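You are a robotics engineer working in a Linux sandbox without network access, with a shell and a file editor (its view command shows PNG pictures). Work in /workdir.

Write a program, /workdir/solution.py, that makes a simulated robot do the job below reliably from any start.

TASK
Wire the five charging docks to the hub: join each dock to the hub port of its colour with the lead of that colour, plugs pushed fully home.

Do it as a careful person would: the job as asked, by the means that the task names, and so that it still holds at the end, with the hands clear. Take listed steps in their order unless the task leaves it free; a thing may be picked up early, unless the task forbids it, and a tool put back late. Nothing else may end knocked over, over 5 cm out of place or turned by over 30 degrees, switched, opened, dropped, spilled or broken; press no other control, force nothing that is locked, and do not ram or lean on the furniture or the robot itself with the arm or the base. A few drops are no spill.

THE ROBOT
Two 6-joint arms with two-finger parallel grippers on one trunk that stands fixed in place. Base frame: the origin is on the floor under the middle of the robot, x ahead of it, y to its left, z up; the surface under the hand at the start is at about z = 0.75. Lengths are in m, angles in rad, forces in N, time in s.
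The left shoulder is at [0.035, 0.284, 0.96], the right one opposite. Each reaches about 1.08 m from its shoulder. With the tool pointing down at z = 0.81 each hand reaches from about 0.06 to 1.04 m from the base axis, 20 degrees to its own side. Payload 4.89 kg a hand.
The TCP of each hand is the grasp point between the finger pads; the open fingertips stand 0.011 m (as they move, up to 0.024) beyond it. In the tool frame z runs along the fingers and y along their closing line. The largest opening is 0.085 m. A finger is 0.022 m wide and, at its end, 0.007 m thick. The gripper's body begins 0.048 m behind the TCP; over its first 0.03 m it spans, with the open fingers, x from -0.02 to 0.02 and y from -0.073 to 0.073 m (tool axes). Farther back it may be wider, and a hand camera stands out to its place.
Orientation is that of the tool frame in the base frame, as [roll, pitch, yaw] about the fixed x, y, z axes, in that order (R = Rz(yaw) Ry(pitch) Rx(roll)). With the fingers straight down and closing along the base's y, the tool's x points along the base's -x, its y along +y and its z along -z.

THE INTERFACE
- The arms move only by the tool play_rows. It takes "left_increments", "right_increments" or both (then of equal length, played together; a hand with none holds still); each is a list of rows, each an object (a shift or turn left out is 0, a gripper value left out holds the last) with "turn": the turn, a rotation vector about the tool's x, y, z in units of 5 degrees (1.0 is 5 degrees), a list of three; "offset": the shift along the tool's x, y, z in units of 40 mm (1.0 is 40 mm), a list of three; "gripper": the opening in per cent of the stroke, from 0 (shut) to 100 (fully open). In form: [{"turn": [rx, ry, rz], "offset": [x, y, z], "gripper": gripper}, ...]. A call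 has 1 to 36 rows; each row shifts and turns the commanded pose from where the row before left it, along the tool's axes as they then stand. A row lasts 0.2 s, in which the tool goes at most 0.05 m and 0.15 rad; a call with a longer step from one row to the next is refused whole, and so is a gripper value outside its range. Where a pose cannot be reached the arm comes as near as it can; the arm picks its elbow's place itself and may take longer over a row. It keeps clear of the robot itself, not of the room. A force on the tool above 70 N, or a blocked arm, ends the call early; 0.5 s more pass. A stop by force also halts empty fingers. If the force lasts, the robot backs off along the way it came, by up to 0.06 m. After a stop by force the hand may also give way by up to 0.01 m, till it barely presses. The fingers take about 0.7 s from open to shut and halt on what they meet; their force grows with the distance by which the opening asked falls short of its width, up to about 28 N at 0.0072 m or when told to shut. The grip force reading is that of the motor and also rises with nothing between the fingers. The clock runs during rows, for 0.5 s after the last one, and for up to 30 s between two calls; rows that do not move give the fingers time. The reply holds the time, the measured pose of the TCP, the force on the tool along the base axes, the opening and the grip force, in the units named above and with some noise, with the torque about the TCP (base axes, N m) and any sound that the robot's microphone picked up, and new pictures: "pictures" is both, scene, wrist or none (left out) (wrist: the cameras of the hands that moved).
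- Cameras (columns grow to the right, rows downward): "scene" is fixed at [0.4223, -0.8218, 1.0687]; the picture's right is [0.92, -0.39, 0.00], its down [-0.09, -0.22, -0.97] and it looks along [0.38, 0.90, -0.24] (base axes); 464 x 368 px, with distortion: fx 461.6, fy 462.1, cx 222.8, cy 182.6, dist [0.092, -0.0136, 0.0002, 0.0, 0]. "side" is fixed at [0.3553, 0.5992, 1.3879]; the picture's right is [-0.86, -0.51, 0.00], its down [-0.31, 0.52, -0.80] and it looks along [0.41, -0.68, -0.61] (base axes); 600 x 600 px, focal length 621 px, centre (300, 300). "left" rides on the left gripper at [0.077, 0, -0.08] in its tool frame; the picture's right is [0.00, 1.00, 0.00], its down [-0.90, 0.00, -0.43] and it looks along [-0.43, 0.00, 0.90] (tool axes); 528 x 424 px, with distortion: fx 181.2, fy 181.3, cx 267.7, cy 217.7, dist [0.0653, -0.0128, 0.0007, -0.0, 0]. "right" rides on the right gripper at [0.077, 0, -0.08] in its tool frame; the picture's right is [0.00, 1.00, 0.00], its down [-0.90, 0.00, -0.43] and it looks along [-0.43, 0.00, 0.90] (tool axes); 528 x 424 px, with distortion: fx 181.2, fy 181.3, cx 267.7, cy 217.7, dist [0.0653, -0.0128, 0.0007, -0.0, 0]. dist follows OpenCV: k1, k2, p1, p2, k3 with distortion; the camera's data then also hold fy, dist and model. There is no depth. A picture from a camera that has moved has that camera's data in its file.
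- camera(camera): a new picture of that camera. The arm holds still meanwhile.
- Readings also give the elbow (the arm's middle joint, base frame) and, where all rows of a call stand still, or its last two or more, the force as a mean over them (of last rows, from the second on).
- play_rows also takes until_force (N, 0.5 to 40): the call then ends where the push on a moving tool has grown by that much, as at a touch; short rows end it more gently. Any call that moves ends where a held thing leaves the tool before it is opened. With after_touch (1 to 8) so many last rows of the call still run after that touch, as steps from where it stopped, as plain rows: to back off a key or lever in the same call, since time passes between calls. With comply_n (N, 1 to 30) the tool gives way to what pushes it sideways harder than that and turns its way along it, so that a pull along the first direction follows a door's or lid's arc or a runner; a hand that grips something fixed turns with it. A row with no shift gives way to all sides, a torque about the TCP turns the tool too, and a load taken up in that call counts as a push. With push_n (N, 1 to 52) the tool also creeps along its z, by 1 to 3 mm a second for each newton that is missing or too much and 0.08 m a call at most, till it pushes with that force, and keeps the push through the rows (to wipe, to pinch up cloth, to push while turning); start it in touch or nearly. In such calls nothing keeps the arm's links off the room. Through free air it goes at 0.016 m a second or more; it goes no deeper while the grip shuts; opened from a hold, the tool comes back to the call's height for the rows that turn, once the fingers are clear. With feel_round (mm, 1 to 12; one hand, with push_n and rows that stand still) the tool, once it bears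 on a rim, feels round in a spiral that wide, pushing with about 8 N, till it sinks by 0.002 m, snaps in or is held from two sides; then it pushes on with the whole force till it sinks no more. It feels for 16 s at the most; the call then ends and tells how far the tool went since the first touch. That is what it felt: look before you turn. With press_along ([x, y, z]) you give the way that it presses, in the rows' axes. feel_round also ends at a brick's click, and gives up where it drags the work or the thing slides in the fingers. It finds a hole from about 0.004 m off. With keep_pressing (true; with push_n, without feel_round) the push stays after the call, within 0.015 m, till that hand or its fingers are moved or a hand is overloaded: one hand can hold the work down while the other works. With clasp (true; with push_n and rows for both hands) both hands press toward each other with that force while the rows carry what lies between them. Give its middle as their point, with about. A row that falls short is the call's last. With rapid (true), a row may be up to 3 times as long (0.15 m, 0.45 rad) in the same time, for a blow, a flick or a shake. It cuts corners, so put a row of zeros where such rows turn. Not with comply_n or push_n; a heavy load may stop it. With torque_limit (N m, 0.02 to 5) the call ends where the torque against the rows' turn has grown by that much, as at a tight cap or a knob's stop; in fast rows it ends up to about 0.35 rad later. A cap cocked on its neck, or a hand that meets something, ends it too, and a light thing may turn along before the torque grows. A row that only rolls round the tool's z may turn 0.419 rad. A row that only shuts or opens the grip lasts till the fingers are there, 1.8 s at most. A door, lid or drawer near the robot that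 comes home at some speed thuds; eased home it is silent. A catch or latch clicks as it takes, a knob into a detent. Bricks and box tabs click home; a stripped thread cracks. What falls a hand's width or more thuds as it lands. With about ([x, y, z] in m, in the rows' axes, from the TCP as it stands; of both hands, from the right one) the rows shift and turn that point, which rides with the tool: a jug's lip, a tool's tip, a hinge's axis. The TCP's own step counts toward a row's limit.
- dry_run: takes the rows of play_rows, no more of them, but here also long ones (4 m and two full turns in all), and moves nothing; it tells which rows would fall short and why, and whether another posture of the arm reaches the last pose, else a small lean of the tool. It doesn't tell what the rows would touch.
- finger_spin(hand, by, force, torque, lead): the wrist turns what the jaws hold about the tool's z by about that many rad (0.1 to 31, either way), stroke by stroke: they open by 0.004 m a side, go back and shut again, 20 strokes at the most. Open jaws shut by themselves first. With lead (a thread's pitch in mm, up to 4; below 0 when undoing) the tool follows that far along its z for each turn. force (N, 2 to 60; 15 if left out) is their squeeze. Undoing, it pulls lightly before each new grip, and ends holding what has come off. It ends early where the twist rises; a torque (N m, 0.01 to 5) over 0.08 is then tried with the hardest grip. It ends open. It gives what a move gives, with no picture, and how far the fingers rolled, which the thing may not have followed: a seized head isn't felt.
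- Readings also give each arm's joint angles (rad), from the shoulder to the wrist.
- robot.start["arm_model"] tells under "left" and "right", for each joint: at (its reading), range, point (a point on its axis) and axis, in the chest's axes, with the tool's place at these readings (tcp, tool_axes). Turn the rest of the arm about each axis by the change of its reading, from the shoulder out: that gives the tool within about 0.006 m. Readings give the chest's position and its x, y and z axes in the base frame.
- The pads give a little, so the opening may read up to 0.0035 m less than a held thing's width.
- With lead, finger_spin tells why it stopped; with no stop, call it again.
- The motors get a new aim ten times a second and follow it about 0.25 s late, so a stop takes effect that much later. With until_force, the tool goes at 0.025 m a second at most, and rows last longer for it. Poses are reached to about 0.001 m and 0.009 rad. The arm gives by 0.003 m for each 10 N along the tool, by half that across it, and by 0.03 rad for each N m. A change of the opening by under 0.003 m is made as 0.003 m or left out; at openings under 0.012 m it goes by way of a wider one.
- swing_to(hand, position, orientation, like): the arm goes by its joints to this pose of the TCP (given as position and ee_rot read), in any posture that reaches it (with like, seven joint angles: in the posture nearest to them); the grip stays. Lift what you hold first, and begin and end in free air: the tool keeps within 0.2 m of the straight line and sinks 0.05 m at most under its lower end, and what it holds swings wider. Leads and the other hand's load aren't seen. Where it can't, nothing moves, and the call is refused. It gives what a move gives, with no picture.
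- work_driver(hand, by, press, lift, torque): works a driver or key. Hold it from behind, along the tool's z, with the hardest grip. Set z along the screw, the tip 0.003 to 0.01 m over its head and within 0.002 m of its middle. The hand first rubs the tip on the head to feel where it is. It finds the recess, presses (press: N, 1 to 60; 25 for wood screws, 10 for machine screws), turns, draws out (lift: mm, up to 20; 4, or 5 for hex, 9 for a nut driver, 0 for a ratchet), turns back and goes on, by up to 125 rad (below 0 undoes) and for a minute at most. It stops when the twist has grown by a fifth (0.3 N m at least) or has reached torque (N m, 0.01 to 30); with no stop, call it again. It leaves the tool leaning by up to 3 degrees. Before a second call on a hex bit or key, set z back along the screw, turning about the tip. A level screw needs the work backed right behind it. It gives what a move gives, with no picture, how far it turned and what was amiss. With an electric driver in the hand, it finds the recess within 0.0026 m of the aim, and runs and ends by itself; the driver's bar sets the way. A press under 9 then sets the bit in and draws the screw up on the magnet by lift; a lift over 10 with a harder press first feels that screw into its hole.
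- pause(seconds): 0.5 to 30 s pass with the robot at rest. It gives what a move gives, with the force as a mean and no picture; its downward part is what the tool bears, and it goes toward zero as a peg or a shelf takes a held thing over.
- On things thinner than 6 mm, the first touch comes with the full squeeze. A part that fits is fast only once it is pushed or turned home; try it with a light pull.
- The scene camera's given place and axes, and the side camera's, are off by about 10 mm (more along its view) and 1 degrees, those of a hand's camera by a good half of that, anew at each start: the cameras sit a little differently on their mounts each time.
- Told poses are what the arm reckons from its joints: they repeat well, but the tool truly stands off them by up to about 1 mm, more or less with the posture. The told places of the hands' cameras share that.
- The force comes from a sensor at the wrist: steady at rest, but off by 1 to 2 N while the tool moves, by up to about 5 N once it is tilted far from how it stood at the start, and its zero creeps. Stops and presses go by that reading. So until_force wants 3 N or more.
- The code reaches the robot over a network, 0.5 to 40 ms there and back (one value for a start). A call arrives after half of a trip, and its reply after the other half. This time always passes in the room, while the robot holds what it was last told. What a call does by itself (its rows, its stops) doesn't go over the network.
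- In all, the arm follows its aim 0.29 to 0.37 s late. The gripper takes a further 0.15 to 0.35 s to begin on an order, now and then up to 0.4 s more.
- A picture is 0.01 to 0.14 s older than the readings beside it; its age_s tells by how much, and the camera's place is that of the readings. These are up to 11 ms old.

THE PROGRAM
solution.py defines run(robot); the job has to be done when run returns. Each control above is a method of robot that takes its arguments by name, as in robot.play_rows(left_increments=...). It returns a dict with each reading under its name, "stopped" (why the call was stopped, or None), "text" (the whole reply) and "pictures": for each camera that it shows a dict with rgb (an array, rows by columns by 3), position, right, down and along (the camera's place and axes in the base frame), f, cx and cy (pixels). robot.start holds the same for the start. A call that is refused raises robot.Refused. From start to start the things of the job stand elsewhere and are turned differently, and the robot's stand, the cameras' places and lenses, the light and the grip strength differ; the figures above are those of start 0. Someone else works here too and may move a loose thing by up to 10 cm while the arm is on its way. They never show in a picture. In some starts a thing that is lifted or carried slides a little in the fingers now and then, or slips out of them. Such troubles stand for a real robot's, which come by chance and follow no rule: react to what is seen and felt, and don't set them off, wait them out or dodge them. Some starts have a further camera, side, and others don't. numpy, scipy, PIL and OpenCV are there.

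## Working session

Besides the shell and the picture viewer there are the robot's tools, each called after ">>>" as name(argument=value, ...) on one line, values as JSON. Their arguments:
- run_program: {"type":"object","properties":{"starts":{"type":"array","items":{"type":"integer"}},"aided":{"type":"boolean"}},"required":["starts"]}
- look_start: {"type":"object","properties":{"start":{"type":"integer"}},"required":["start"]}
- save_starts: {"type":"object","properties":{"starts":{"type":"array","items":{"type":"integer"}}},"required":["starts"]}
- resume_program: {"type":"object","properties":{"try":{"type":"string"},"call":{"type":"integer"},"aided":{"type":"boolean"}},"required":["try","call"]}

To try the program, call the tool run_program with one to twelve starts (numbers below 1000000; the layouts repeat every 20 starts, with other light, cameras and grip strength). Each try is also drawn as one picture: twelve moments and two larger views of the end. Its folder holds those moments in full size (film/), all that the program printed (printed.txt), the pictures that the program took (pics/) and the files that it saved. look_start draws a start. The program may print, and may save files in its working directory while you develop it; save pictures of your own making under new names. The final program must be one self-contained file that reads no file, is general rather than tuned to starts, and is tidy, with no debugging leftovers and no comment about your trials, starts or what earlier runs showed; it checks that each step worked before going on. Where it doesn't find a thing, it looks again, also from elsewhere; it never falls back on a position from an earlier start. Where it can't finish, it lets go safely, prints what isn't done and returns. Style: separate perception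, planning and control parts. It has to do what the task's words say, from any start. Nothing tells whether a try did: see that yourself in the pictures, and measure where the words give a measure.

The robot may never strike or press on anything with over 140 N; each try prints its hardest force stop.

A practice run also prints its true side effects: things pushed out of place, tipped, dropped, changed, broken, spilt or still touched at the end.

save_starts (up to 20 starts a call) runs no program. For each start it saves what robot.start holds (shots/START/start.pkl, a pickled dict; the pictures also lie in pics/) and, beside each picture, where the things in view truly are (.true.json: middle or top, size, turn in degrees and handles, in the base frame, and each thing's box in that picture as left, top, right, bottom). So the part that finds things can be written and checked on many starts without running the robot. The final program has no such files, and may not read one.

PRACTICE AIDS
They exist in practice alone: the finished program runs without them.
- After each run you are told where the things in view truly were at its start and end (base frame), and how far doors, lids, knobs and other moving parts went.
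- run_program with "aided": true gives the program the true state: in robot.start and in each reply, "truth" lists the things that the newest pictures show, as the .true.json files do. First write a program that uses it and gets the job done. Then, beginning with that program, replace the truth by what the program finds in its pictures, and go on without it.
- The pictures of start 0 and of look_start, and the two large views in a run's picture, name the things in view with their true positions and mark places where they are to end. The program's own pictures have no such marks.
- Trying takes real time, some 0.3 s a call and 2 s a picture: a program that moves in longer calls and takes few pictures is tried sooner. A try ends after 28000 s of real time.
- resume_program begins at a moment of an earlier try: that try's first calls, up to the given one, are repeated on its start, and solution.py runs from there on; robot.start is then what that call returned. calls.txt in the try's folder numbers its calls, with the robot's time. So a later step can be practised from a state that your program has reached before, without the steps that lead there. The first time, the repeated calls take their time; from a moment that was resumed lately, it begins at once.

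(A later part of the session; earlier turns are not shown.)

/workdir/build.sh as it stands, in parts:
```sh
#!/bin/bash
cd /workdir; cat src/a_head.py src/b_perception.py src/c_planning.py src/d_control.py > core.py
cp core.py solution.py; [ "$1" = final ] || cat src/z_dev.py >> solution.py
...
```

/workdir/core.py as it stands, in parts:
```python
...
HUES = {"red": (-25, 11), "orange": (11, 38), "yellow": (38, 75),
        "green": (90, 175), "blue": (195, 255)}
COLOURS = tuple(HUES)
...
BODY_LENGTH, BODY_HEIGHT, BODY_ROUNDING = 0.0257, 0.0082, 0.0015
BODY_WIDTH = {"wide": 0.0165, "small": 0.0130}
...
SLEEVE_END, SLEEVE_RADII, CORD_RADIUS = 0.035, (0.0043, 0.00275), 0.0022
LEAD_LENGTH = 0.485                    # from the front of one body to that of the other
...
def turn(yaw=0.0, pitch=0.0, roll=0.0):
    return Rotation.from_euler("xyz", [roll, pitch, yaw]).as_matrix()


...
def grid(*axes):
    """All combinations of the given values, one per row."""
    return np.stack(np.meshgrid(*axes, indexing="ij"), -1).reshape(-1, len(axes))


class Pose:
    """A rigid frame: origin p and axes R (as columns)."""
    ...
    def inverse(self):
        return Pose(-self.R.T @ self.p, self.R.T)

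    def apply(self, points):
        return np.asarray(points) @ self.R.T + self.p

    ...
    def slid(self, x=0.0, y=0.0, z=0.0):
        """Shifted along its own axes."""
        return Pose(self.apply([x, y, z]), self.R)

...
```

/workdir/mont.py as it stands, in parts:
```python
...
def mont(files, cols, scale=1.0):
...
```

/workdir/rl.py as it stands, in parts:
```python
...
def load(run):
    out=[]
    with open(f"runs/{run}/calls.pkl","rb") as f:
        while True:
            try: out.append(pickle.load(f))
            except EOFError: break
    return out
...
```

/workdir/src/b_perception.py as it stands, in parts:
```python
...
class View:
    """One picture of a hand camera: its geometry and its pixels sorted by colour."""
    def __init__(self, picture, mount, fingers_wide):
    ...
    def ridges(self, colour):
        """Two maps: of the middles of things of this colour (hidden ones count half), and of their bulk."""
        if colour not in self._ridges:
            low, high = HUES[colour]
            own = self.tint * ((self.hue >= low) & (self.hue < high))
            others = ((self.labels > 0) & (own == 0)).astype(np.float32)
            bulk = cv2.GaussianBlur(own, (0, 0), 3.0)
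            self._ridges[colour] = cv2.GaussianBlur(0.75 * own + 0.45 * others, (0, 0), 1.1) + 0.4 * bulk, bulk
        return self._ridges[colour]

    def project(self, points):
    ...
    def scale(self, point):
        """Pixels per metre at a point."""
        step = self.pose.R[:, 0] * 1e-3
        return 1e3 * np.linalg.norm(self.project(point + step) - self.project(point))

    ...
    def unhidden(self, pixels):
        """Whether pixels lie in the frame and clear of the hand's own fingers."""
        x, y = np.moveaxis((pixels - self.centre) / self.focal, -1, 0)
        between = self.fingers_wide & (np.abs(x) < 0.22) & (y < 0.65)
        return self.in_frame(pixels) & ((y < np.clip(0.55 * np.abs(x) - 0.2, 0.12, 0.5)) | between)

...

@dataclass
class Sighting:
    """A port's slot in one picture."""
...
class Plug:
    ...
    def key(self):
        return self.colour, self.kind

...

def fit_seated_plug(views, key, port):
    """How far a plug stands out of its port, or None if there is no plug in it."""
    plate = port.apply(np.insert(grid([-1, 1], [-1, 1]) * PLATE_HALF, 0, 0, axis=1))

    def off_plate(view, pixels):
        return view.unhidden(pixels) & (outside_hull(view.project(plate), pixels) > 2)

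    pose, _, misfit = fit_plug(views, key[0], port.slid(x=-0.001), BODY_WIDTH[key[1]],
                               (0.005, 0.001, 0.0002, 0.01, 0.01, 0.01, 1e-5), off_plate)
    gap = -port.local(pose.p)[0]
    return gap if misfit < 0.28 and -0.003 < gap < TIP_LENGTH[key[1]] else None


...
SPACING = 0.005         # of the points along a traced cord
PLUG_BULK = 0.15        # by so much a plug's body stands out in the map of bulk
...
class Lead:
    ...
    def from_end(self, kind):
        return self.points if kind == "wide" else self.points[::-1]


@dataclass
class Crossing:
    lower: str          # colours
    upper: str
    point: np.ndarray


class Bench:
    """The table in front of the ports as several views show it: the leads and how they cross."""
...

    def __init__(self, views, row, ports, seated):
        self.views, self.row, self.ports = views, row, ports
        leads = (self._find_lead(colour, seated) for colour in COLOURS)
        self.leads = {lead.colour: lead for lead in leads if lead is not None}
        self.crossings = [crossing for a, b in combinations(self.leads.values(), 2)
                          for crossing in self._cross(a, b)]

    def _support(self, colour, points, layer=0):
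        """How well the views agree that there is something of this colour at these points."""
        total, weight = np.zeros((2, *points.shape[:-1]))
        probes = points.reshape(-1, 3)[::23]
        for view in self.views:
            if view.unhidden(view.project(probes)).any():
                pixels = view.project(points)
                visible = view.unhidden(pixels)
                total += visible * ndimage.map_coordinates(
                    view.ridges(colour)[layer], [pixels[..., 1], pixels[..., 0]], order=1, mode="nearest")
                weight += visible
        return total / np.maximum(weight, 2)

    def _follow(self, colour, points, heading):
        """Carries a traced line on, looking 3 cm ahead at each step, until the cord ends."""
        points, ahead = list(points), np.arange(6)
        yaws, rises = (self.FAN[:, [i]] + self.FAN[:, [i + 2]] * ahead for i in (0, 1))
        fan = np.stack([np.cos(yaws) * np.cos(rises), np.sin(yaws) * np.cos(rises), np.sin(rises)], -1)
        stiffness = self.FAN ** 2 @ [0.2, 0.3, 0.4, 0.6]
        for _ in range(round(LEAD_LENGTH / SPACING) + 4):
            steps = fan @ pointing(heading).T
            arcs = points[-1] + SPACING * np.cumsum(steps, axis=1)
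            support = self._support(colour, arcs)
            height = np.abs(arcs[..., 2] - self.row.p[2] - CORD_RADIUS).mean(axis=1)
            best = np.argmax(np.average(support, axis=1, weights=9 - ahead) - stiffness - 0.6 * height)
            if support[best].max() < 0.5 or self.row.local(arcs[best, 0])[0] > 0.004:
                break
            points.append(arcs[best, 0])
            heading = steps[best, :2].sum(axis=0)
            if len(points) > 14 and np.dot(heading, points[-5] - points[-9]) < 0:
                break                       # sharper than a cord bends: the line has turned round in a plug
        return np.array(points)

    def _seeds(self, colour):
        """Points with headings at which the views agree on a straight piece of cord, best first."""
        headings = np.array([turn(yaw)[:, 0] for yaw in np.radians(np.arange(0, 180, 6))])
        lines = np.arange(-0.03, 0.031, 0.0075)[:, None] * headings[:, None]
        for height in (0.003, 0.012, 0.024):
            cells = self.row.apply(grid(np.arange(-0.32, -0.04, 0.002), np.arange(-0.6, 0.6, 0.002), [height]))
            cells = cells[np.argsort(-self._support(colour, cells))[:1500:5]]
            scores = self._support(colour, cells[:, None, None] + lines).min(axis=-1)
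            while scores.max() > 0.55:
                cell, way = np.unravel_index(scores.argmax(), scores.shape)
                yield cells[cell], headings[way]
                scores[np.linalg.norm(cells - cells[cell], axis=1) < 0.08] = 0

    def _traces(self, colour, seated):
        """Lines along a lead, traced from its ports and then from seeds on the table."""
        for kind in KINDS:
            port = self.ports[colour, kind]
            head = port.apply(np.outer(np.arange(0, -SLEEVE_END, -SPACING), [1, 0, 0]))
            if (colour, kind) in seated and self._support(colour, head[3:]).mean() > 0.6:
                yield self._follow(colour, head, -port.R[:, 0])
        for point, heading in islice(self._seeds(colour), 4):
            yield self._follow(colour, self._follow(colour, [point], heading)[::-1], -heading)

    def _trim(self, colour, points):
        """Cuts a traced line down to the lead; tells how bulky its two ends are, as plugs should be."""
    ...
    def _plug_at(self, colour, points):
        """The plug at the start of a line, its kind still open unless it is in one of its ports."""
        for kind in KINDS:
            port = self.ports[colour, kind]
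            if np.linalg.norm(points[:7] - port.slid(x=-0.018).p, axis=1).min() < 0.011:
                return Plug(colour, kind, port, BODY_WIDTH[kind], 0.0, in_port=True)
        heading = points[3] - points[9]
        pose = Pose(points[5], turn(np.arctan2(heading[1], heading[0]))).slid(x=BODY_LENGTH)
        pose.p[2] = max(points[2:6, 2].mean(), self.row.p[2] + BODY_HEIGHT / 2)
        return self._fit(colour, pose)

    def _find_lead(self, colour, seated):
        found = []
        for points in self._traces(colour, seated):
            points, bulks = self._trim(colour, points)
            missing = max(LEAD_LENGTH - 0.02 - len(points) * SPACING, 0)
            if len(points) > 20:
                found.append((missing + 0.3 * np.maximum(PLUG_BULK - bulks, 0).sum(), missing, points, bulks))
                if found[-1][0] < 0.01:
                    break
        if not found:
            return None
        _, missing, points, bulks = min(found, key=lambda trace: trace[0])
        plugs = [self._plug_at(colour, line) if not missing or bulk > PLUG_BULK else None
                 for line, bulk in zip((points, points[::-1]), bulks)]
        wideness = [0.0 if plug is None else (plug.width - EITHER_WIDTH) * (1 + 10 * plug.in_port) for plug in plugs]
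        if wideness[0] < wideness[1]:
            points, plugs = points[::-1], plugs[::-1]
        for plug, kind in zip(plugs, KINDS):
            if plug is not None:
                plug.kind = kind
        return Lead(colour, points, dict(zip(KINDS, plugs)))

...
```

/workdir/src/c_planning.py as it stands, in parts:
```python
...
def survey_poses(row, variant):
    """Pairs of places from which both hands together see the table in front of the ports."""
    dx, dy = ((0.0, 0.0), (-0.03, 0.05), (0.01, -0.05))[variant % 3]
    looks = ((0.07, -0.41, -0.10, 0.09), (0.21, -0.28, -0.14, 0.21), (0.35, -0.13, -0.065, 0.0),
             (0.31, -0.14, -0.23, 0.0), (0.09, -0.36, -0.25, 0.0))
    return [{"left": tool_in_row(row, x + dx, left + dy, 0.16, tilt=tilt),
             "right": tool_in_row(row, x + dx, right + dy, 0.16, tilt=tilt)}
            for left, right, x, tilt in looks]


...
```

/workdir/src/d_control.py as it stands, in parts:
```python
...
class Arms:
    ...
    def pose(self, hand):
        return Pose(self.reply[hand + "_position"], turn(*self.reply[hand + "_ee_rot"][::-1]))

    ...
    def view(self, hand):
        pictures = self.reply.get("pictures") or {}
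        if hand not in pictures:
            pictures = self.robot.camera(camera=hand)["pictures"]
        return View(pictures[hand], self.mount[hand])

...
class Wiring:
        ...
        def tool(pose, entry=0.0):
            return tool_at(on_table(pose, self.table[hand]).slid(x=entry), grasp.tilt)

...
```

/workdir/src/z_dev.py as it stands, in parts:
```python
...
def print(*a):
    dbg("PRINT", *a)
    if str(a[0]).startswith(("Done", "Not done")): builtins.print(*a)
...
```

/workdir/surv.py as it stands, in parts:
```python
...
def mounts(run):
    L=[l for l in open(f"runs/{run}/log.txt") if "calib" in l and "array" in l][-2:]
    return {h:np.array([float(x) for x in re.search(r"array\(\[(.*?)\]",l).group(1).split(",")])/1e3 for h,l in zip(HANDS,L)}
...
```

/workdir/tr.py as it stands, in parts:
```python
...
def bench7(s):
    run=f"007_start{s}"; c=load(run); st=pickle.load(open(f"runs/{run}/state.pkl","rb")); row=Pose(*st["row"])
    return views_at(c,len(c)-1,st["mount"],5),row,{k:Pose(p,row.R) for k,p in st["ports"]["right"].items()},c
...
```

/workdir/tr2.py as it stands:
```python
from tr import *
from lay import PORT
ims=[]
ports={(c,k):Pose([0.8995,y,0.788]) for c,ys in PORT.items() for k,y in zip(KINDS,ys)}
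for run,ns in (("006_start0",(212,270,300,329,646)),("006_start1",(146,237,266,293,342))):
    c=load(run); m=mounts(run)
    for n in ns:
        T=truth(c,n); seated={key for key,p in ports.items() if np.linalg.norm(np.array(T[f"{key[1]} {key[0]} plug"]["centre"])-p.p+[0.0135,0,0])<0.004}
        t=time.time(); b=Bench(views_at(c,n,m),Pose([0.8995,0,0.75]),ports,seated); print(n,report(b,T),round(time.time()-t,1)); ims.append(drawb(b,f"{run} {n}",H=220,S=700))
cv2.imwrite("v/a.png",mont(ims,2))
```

View /workdir/v/a.png

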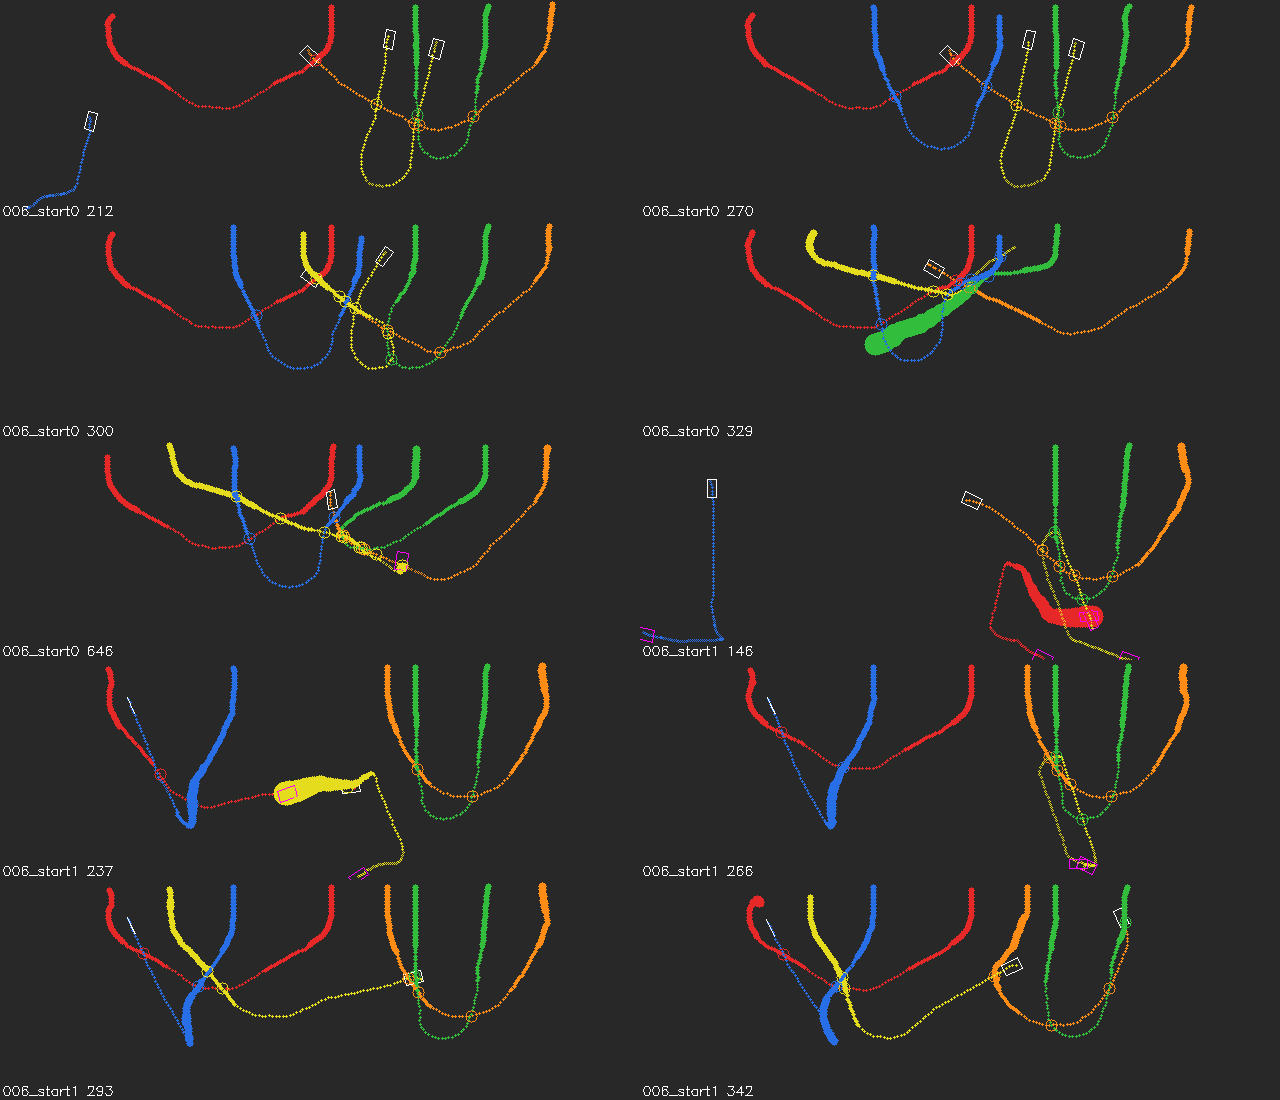

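```bash
cd /workdir && python3 - <<'E'
s=open("src/b_perception.py").read()
s=s.replace('''                total += visible * ndimage.map_coordinates(
                    view.ridges(colour)[layer], [pixels[..., 1], pixels[..., 0]], order=1, mode="nearest")
                weight += visible
        return total / np.maximum(weight, 2)
''','''                total += visible * np.log1p(ndimage.map_coordinates(
                    view.ridges(colour)[layer], [pixels[..., 1], pixels[..., 0]], order=1, mode="nearest") / 0.15)
                weight += visible
        return 0.15 * np.expm1(total / np.maximum(weight, 2))
''')
s=s.replace("0.75 * own + 0.45 * others","0.75 * own + 0.35 * others").replace("if support[best].max() < 0.5 or","if np.sort(support[best])[-2] < 0.42 or").replace("while scores.max() > 0.55","while scores.max() > 0.5").replace("head[3:]).mean() > 0.6","head[3:]).mean() > 0.5").replace("(hidden ones count half)","(hidden ones count a little)")
open("src/b_perception.py","w").write(s)
E
cat src/a_head.py src/b_perception.py > core.py; python3 tr.py | cut -c1-130; python3 tr2.py
```

```text
1 r485 1/0.09 1/0.10 | o485 1/0.09 1/0.09 | y480 2/0.08 1/0.08 | g470 2/0.13 211/inf | b480 2/0.11 1/0.11 3.3
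2 r485 1/0.10 1/0.10 | o480 1/0.09 1/0.10 | y480 1/0.10 1/0.10 | g480 1/0.11 2/0.11 | b480 1/0.09 1/0.10 2.9
4 r480 1/0.11 1/0.11 | o480 2/0.10 1/0.11 | y480 1/0.10 1/0.10 | g485 1/0.11 1/0.12 | b475 1/0.10 1/0.12 3.0
5 r485 2/0.09 1/0.07 | o480 2/0.11 1/0.11 | y480 2/0.09 1/0.09 | g485 1/0.09 1/0.11 | b480 2/0.08 1/0.09 2.9
9 r480 2/0.11 1/0.12 | o480 2/0.12 2/0.12 | y480 2/0.11 1/0.10 | g485 1/0.10 1/0.11 | b480 2/0.10 1/0.11 3.2
11 r485 2/0.12 1/0.12 | o480 2/0.11 1/0.10 | y480 1/0.10 1/0.10 | g485 1/0.12 1/0.10 | b480 1/0.09 1/0.10 3.0
14 r485 2/0.11 1/0.12 | o475 1/0.11 1/0.11 | y480 1/0.10 1/0.10 | g395 1/0.10 -- | b480 1/0.11 1/0.12 3.2
16 r480 2/0.10 2/0.09 | o480 3/0.09 2/0.09 | y485 2/0.08 2/0.10 | g480 2/0.10 2/0.09 | b480 2/0.08 2/0.10 3.1
212 r480 P P | o495 2/0.09 P | y220 -- 2/0.10 | g495 P P | blue NONE 1.8
270 r485 P P | o495 2/0.09 P | y235 -- -- | g495 P P | b475 P P 1.5
300 r485 P P | o495 2/0.10 P | y470 P 2/0.08 | g495 P P | b475 P P 1.9
329 r490 P P | o495 2/0.12 P | y285 -- P | g310 -- P | b475 P P 3.0
646 r495 P P | o495 2/0.16 P | y470 49/inf P | g490 P P | b490 P P 2.7
146 r105 -- 1/0.10 | o490 2/0.09 P | y140 2/0.10 -- | g495 P P | b470 268/inf 0/0.11 2.4
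237 r245 2/0.12 -- | o495 P 17/inf | y120 -- 1/0.10 | g495 P P | b485 2/0.11 P 2.3
266 r495 P P | o495 P 16/inf | y120 -- 0/0.08 | g495 P P | b490 2/0.13 P 1.6
293 r495 P P | o495 P 14/inf | y495 2/0.14 P | g495 P P | b490 2/0.12 P 2.3
342 r495 P P | o485 P 0/0.10 | y475 2/0.11 P | g495 P P | b485 2/0.12 P 1.3
```

```bash
cd /workdir && cat > dbgtr.py <<'E'
from tr import *
def overlay(b,col,name,maxn=6,scale=0.85):
    L=b.leads[col]; ims=[]
    for v in b.views:
        px=v.project(L.points); vis=v.unhidden(px)
        if vis.sum()<8: continue
        r=v.ridges(col)[0]; im=np.dstack([np.clip(r*200,0,255).astype(np.uint8)]*3)
        yy,xx=np.mgrid[:im.shape[0],:im.shape[1]]; im[~v.unhidden(np.stack([xx,yy],-1).astype(float))]//=3
        for p in px[vis]: cv2.circle(im,(int(round(p[0])),int(round(p[1]))),0,(0,0,255),1)
        ims.append((vis.sum(),im[:330]))
    cv2.imwrite(f"v/{name}.png",mont([i for _,i in sorted(ims,key=lambda x:-x[0])[:maxn]],3,scale))
if __name__=="__main__":
    V,row,ports,c=bench7(1); b=Bench(V,row,ports,set()); overlay(b,"green","a",3)
    print(np.round(b.leads["green"].points[::6]*1e3).astype(int).tolist())
    V,row,ports,c=bench7(14); b=Bench(V,row,ports,set()); overlay(b,"green","b",3)
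    cv2.imwrite("v/a.png",mont(["v/a.png","v/b.png"],1))
E
python3 dbgtr.py
```

```text
[[674, -275, 769], [662, -289, 752], [637, -307, 752], [613, -325, 751], [588, -340, 750], [564, -358, 752], [540, -376, 749], [517, -395, 745], [510, -419, 729], [507, -435, 704], [510, -453, 681], [516, -469, 656], [524, -484, 632], [535, -496, 607], [553, -502, 583], [568, -505, 560]]
```

View /workdir/v/a.png

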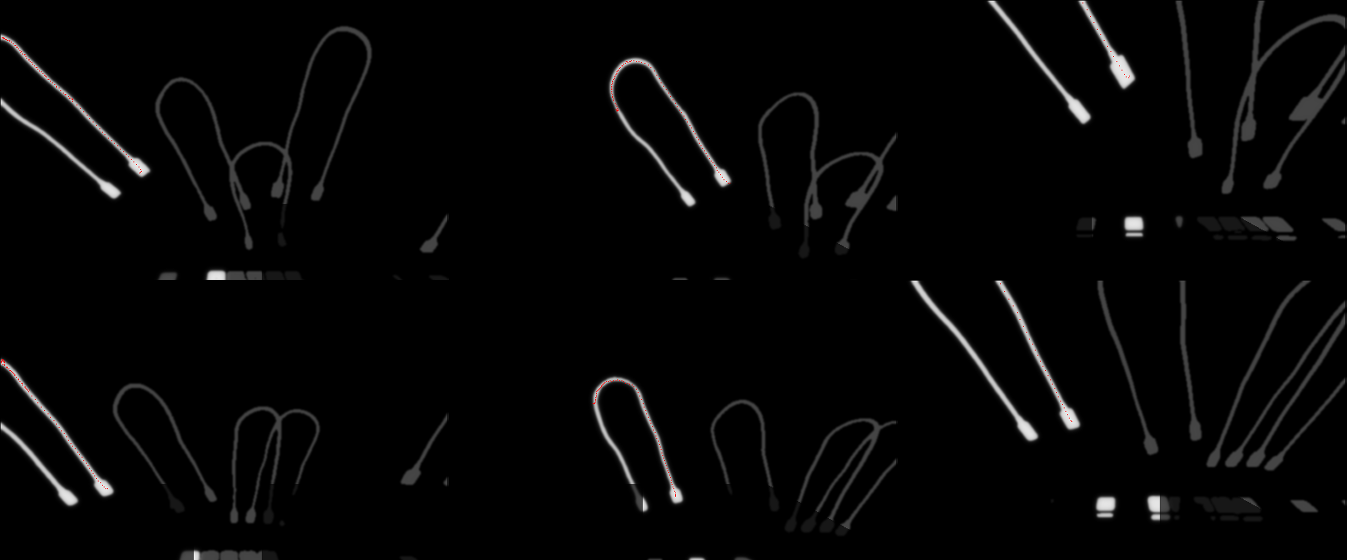

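```bash
cd /workdir && python3 - <<'E'
s=open("src/b_perception.py").read()
s=s.replace('''        return 0.15 * np.expm1(total / np.maximum(weight, 2))
''','''        lone_trust = 0.9 * (np.abs(points[..., 2] - self.row.p[2] + 0.005) < 0.02)     # one view tells no height
        return 0.15 * np.expm1(total / np.maximum(weight, 1)) * np.where(weight > 1, 1.0, lone_trust)
''')
s=s.replace("- stiffness - 0.6 * height)","- stiffness - 0.6 * height - 60 * height ** 2 * (height > 0.04))")
s=s.replace(" - 60 * height ** 2 * (height > 0.04))",")")
open("src/b_perception.py","w").write(s)
s=open("src/c_planning.py").read()
s=s.replace("(0.31, -0.14, -0.23, 0.0), (0.09, -0.36, -0.25, 0.0))","(0.31, -0.19, -0.23, 0.0), (0.07, -0.42, -0.25, 0.0))")
open("src/c_planning.py","w").write(s)
E
cat src/a_head.py src/b_perception.py > core.py; python3 tr.py | cut -c1-130; python3 tr2.py
```

```text
1 r485 1/0.09 1/0.10 | o485 1/0.09 1/0.09 | y480 2/0.08 1/0.08 | g495 2/0.09 1/0.10 | b480 2/0.11 1/0.11 3.2
2 r485 1/0.10 1/0.10 | o480 1/0.09 1/0.10 | y480 1/0.10 1/0.10 | g480 1/0.11 2/0.11 | b480 1/0.09 1/0.10 3.1
4 r480 1/0.11 1/0.11 | o480 2/0.10 1/0.11 | y480 1/0.10 1/0.10 | g485 1/0.11 1/0.12 | b475 1/0.10 1/0.12 3.3
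5 r485 2/0.09 1/0.07 | o480 2/0.11 1/0.11 | y480 2/0.09 1/0.09 | g485 1/0.09 1/0.11 | b480 2/0.08 1/0.09 3.0
9 r480 2/0.11 1/0.12 | o480 2/0.12 2/0.12 | y480 2/0.11 1/0.10 | g485 1/0.10 1/0.11 | b480 2/0.10 1/0.11 3.2
11 r485 2/0.12 1/0.12 | o480 2/0.11 1/0.10 | y480 1/0.10 1/0.10 | g485 1/0.12 1/0.10 | b480 1/0.09 1/0.10 3.3
14 r485 2/0.11 1/0.12 | o475 1/0.11 1/0.11 | y480 1/0.10 1/0.10 | g495 1/0.10 0/0.11 | b480 1/0.11 1/0.12 3.0
16 r480 2/0.10 2/0.09 | o480 3/0.09 2/0.09 | y485 2/0.08 2/0.10 | g480 2/0.10 2/0.09 | b480 2/0.08 2/0.10 2.9
212 r480 P P | o495 2/0.09 P | y475 1/0.09 2/0.10 | g495 P P | b135 -- 0/0.09 1.8
270 r485 P P | o495 2/0.09 P | y475 1/0.08 1/0.10 | g495 P P | b475 P P 1.8
300 r485 P P | o495 2/0.10 P | y470 P 2/0.08 | g495 P P | b475 P P 1.9
329 r490 P P | o495 2/0.12 P | y285 -- P | g310 -- P | b475 P P 2.9
646 r495 P P | o495 2/0.16 P | y470 49/inf P | g490 P P | b490 P P 2.7
146 r135 -- 1/0.10 | o490 2/0.09 15/inf | y175 2/0.10 -- | g495 P P | b485 2/0.11 0/0.11 2.1
237 r245 2/0.12 -- | o495 P 17/inf | y185 -- -- | g495 P P | b485 2/0.11 P 2.2
266 r495 P P | o495 P 16/inf | y190 -- -- | g495 P P | b490 2/0.13 P 1.6
293 r495 P P | o495 P 14/inf | y495 2/0.14 P | g495 P P | b490 2/0.12 P 2.6
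342 r495 P P | o485 P 0/0.10 | y475 2/0.11 P | g495 P P | b485 2/0.12 P 1.6
```

```bash
cd /workdir && python3 - <<'E'
s=open("src/b_perception.py").read()
# joining of broken traces
a=s.index("    def _find_lead("); b=s.index("        if not found:")
s=s[:a]+'''    def _joined(self, traces):
        """The traced lines and, after each, what it makes when joined to an earlier one across a gap."""
        earlier = []
        for line in traces:
            if len(line) < 12:
                continue
            yield line
            for a, b in ((a, b) for other in earlier for a in (other, other[::-1]) for b in (line, line[::-1])):
                gap = b[2] - a[-3]
                span = np.linalg.norm(gap)
                if span < 0.1 and gap @ (a[-3] - a[-7]) > 0 and gap @ (b[6] - b[2]) > 0:
                    yield np.vstack([a[:-3], np.linspace(a[-3], b[2], round(span / SPACING) + 1), b[3:]])
            earlier.append(line)

    def _find_lead(self, colour, seated):
        found = []
        for points in self._joined(self._traces(colour, seated)):
            points, bulks = self._trim(colour, points)
            missing = max(LEAD_LENGTH - 0.02 - len(points) * SPACING, 0)
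            if len(points) > 14:
                found.append((missing + 0.3 * np.maximum(PLUG_BULK - bulks, 0).sum(), missing, points, bulks))
                if found[-1][0] < 0.01:
                    break
'''+s[b:]
s=s.replace('''            head = port.apply(np.outer(np.arange(0, -SLEEVE_END, -SPACING), [1, 0, 0]))
            if (colour, kind) in seated and self._support(colour, head[3:]).mean() > 0.5:
                yield self._follow(colour, head, -port.R[:, 0])
''','''            if (colour, kind) in self.occupied:
                yield self._follow(colour, plug_axis(port), -port.R[:, 0])
''')
s=s.replace("self._traces(colour, seated)","self._traces(colour)").replace("def _traces(self, colour, seated)","def _traces(self, colour)").replace("def _find_lead(self, colour, seated)","def _find_lead(self, colour)")
s=s.replace('''    def __init__(self, views, row, ports, seated):
        self.views, self.row, self.ports = views, row, ports
        leads = (self._find_lead(colour, seated) for colour in COLOURS)
''','''    def __init__(self, views, row, ports):
        self.views, self.row, self.ports = views, row, ports
        self.occupied = {key for key, port in ports.items() if self._support(key[0], plug_axis(port)[3:]).min() > 0.5}
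        leads = (self._find_lead(colour) for colour in COLOURS)
''')
s=s.replace('''            if np.linalg.norm(points[:7] - port.slid(x=-0.018).p, axis=1).min() < 0.011:
''','''            near = 0.03 if (colour, kind) in self.occupied else 0.011
            if np.linalg.norm(points[:7] - port.slid(x=-0.018).p, axis=1).min() < near:
''')
s=s.replace('''@dataclass
class Lead:''','''def plug_axis(pose):
    """Points from the front of a plug's body to the end of its sleeve."""
    return pose.apply(np.outer(np.arange(0, -SLEEVE_END, -SPACING), [1, 0, 0]))


def find_cord(view, colour, pose):
    """How far beside a pose, along its y, a piece of cord runs in a picture; None if there is none."""
    offsets = np.arange(-0.008, 0.0081, 0.0005)
    pixels = view.project(pose.apply(grid(np.linspace(-0.008, 0.008, 9), offsets, [0])))
    ridge = ndimage.map_coordinates(view.ridges(colour)[0], pixels.T[::-1], order=1).reshape(9, -1).mean(axis=0)
    top = ridge > 0.9 * ridge.max()
    return float(offsets[top].mean()) if ridge.max() > 0.6 and not (top[0] or top[-1]) else None


@dataclass
class Lead:''')
s=s.replace('''        return self.points if kind == "wide" else self.points[::-1]
''','''        return self.points if kind == "wide" else self.points[::-1]

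    @property
    def anchored(self):
        """The kinds of its plugs that are in their ports."""
        return [kind for kind, plug in self.plugs.items() if plug is not None and plug.in_port]

    @property
    def whole(self):
        return None not in self.plugs.values() and len(self.points) * SPACING > LEAD_LENGTH - 0.025
''')
s=s.replace('''def fit_seated_plug(''','''def body_ends(view, colour, pose, width):
    """The picture rows of the front and the rear edge of a plug that is held between the fingers."""
    chroma = view.chroma * (view.tint > 0) * (view.hue >= HUES[colour][0] - 5) * (view.hue < HUES[colour][1] + 5)
    middle = view.project(pose.apply([-BODY_LENGTH / 2, 0, 0]))
    half = view.scale(pose.apply([-BODY_LENGTH, 0, 0])) * (width / 2 - 0.0008)
    steps, ends = np.arange(0, 30, 0.1), []
    for way, columns in ((1, [-2, 0, 2]), (-1, [-half, half])):
        rows, across = np.meshgrid(middle[1] + way * steps, middle[0] + np.array(columns))
        profile = ndimage.map_coordinates(chroma, [rows, across], order=1).mean(axis=0)
        before = ndimage.maximum_filter1d(profile, 41, origin=20, mode="nearest")
        edge = np.argmax(profile < 0.5 * before)
        ends.append(middle[1] + way * steps[edge])
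    return np.array(ends)


def fit_seated_plug(''')
open("src/b_perception.py","w").write(s)
E
cat src/a_head.py src/b_perception.py > core.py; sed -i 's/Bench(V,row,ports,set())/Bench(V,row,ports)/' tr.py dbgtr.py; sed -i 's/,ports,seated); print(n,/,ports); print(n,b.occupied^seated,/' tr2.py; python3 tr.py | cut -c1-130; python3 tr2.py
cat > t5.py <<'E'
from tr import *
for run in ("006_start0","006_start1"):
    c=load(run); m=mounts(run); L=open(f"runs/{run}/log.txt").read().splitlines()
    for i,l in enumerate(L):
        if " JOB " in l: w=l.split(); kind,col=w[3],w[4]; hand="left" if " left " in l else "right"
        if "locate" in l: n0=int(l[1:].split()[0]); v=[float(x) for x in re.findall(r"-?\d+\.\d",l)[:6]]
        if " hold " in l:
            n1=int(l[1:].split()[0]); tool=lambda n:Pose(c[n][2][hand+"_position"],turn(*c[n][2][hand+"_ee_rot"][::-1]))
            held=tool(n0).inverse()@Pose(np.array(v[:3])/1e3,turn(np.radians(v[3])))
            e=[body_ends(View(pic(c[n],hand),m[hand],False),col,tool(n)@held,BODY_WIDTH[kind]) for n in (n0,n1)]
            print(n1,kind,col,e[0].round(1),(e[1]-e[0]).round(1),l[l.index("T("):])
E
python3 t5.py
```

```text
1 r485 1/0.09 1/0.10 | o485 1/0.09 1/0.09 | y480 2/0.08 1/0.08 | g495 2/0.09 1/0.10 | b480 2/0.11 1/0.11 3.5
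2 r485 1/0.10 1/0.10 | o480 1/0.09 1/0.10 | y480 1/0.10 1/0.10 | g480 1/0.11 2/0.11 | b480 1/0.09 1/0.10 3.1
4 r480 1/0.11 1/0.11 | o480 2/0.10 1/0.11 | y480 1/0.10 1/0.10 | g485 1/0.11 1/0.12 | b475 1/0.10 1/0.12 3.4
5 r485 2/0.09 1/0.07 | o480 2/0.11 1/0.11 | y480 2/0.09 1/0.09 | g485 1/0.09 1/0.11 | b480 2/0.08 1/0.09 3.2
9 r480 2/0.11 1/0.12 | o480 2/0.12 2/0.12 | y480 2/0.11 1/0.10 | g485 1/0.10 1/0.11 | b480 2/0.10 1/0.11 2.9
11 r485 2/0.12 1/0.12 | o480 2/0.11 1/0.10 | y480 1/0.10 1/0.10 | g485 1/0.12 1/0.10 | b480 1/0.09 1/0.10 3.2
14 r485 2/0.11 1/0.12 | o475 1/0.11 1/0.11 | y480 1/0.10 1/0.10 | g495 1/0.10 0/0.11 | b480 1/0.11 1/0.12 3.2
16 r480 2/0.10 2/0.09 | o480 3/0.09 2/0.09 | y485 2/0.08 2/0.10 | g480 2/0.10 2/0.09 | b480 2/0.08 2/0.10 3.2
212 {('orange', 'small'), ('green', 'small')} r480 P P | o490 2/0.09 P | y475 1/0.09 2/0.10 | g495 P P | b135 -- 0/0.09 1.8
270 {('green', 'small'), ('orange', 'small')} r485 P P | o495 2/0.09 P | y475 1/0.08 1/0.10 | g495 P P | b475 P P 2.0
300 {('blue', 'wide'), ('green', 'small')} r485 P P | o495 2/0.10 P | y470 P 2/0.08 | g495 P P | b475 P P 2.0
329 {('green', 'small')} r490 P P | o495 2/0.12 P | y285 -- P | g310 -- P | b475 P P 3.0
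646 {('yellow', 'small')} r495 P P | o495 2/0.16 P | y470 49/inf P | g490 P P | b490 P P 2.8
146 {('orange', 'small')} r300 1/0.09 1/0.10 | o490 2/0.09 15/inf | y395 -- -- | g495 P P | b485 2/0.11 0/0.11 2.2
237 {('green', 'small'), ('orange', 'small'), ('red', 'small')} r245 2/0.12 -- | o495 P 17/inf | y185 -- -- | g495 P P | b485 2/0.11 P 2.2
266 {('orange', 'small'), ('red', 'small')} r495 P P | o495 P 16/inf | y190 -- -- | g495 P P | b490 2/0.13 P 1.5
293 {('orange', 'small'), ('red', 'small'), ('green', 'small')} r495 P P | o495 P 14/inf | y495 2/0.14 P | g495 P P | b490 2/0.12 P 2.5
342 {('green', 'small'), ('red', 'small')} r495 P P | o485 P 0/0.10 | y475 2/0.11 P | g495 P P | b485 2/0.12 P 1.4
41 wide green [282.9 247.2] [-0.1  0.1] T(824 -164 814 | y0 t90 h9)
71 small green [283.7 247.7] [-0.2 -0.1] T(824 -265 814 | y0 t90 h9)
99 small red [278.1 239.5] [0.1 0.4] T(825 276 813 | y0 t90 h8)
127 wide red [282.1 247.1] [-0.6 -0.1] T(825 -46 814 | y-1 t90 h9)
155 small orange [284.1 248. ] [-3.5 -4.5] T(824 -355 809 | y0 t102 h18)
222 wide blue [276.9 246.9] [ 0.2 -0. ] T(823 -86 814 | y0 t90 h9)
251 small blue [282.3 239. ] [-5.   0.2] T(823 93 814 | y0 t90 h9)
280 wide yellow [278.3 246. ] [-0.   0.1] T(825 -5 815 | y-1 t90 h9)
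309 small yellow [271.6 238.4] [-0.5  0.5] T(826 185 813 | y0 t89 h10)
728 wide orange [286.3 250.5] [-0.5 -0.7] T(826 -125 816 | y0 t90 h10)
41 wide green [272.5 239.1] [-0.3 -0.2] T(823 -165 815 | y0 t90 h8)
94 small green [273.8 240. ] [-0.3  0. ] T(825 -265 814 | y0 t90 h8)
128 small orange [273.4 240.8] [ 0.7 -0.3] T(824 -355 814 | y0 t90 h9)
155 wide orange [274.7 241.1] [-0.1 -0.7] T(826 -125 812 | y0 t94 h11)
184 small red [284.2 248.9] [-0.   0.7] T(825 275 814 | y-1 t90 h9)
219 small blue [285.  249.9] [ 0.2 -0. ] T(824 94 814 | y0 t90 h8)
245 wide red [271.3 238.8] [-0.3 -0.1] T(824 -46 814 | y-1 t90 h9)
274 small yellow [286.1 250.9] [-0.2 -0.3] T(825 184 814 | y0 t90 h9)
352 wide yellow [282.2 251.2] [-0.3 -1.5] T(826 -5 814 | y0 t90 h9)
```

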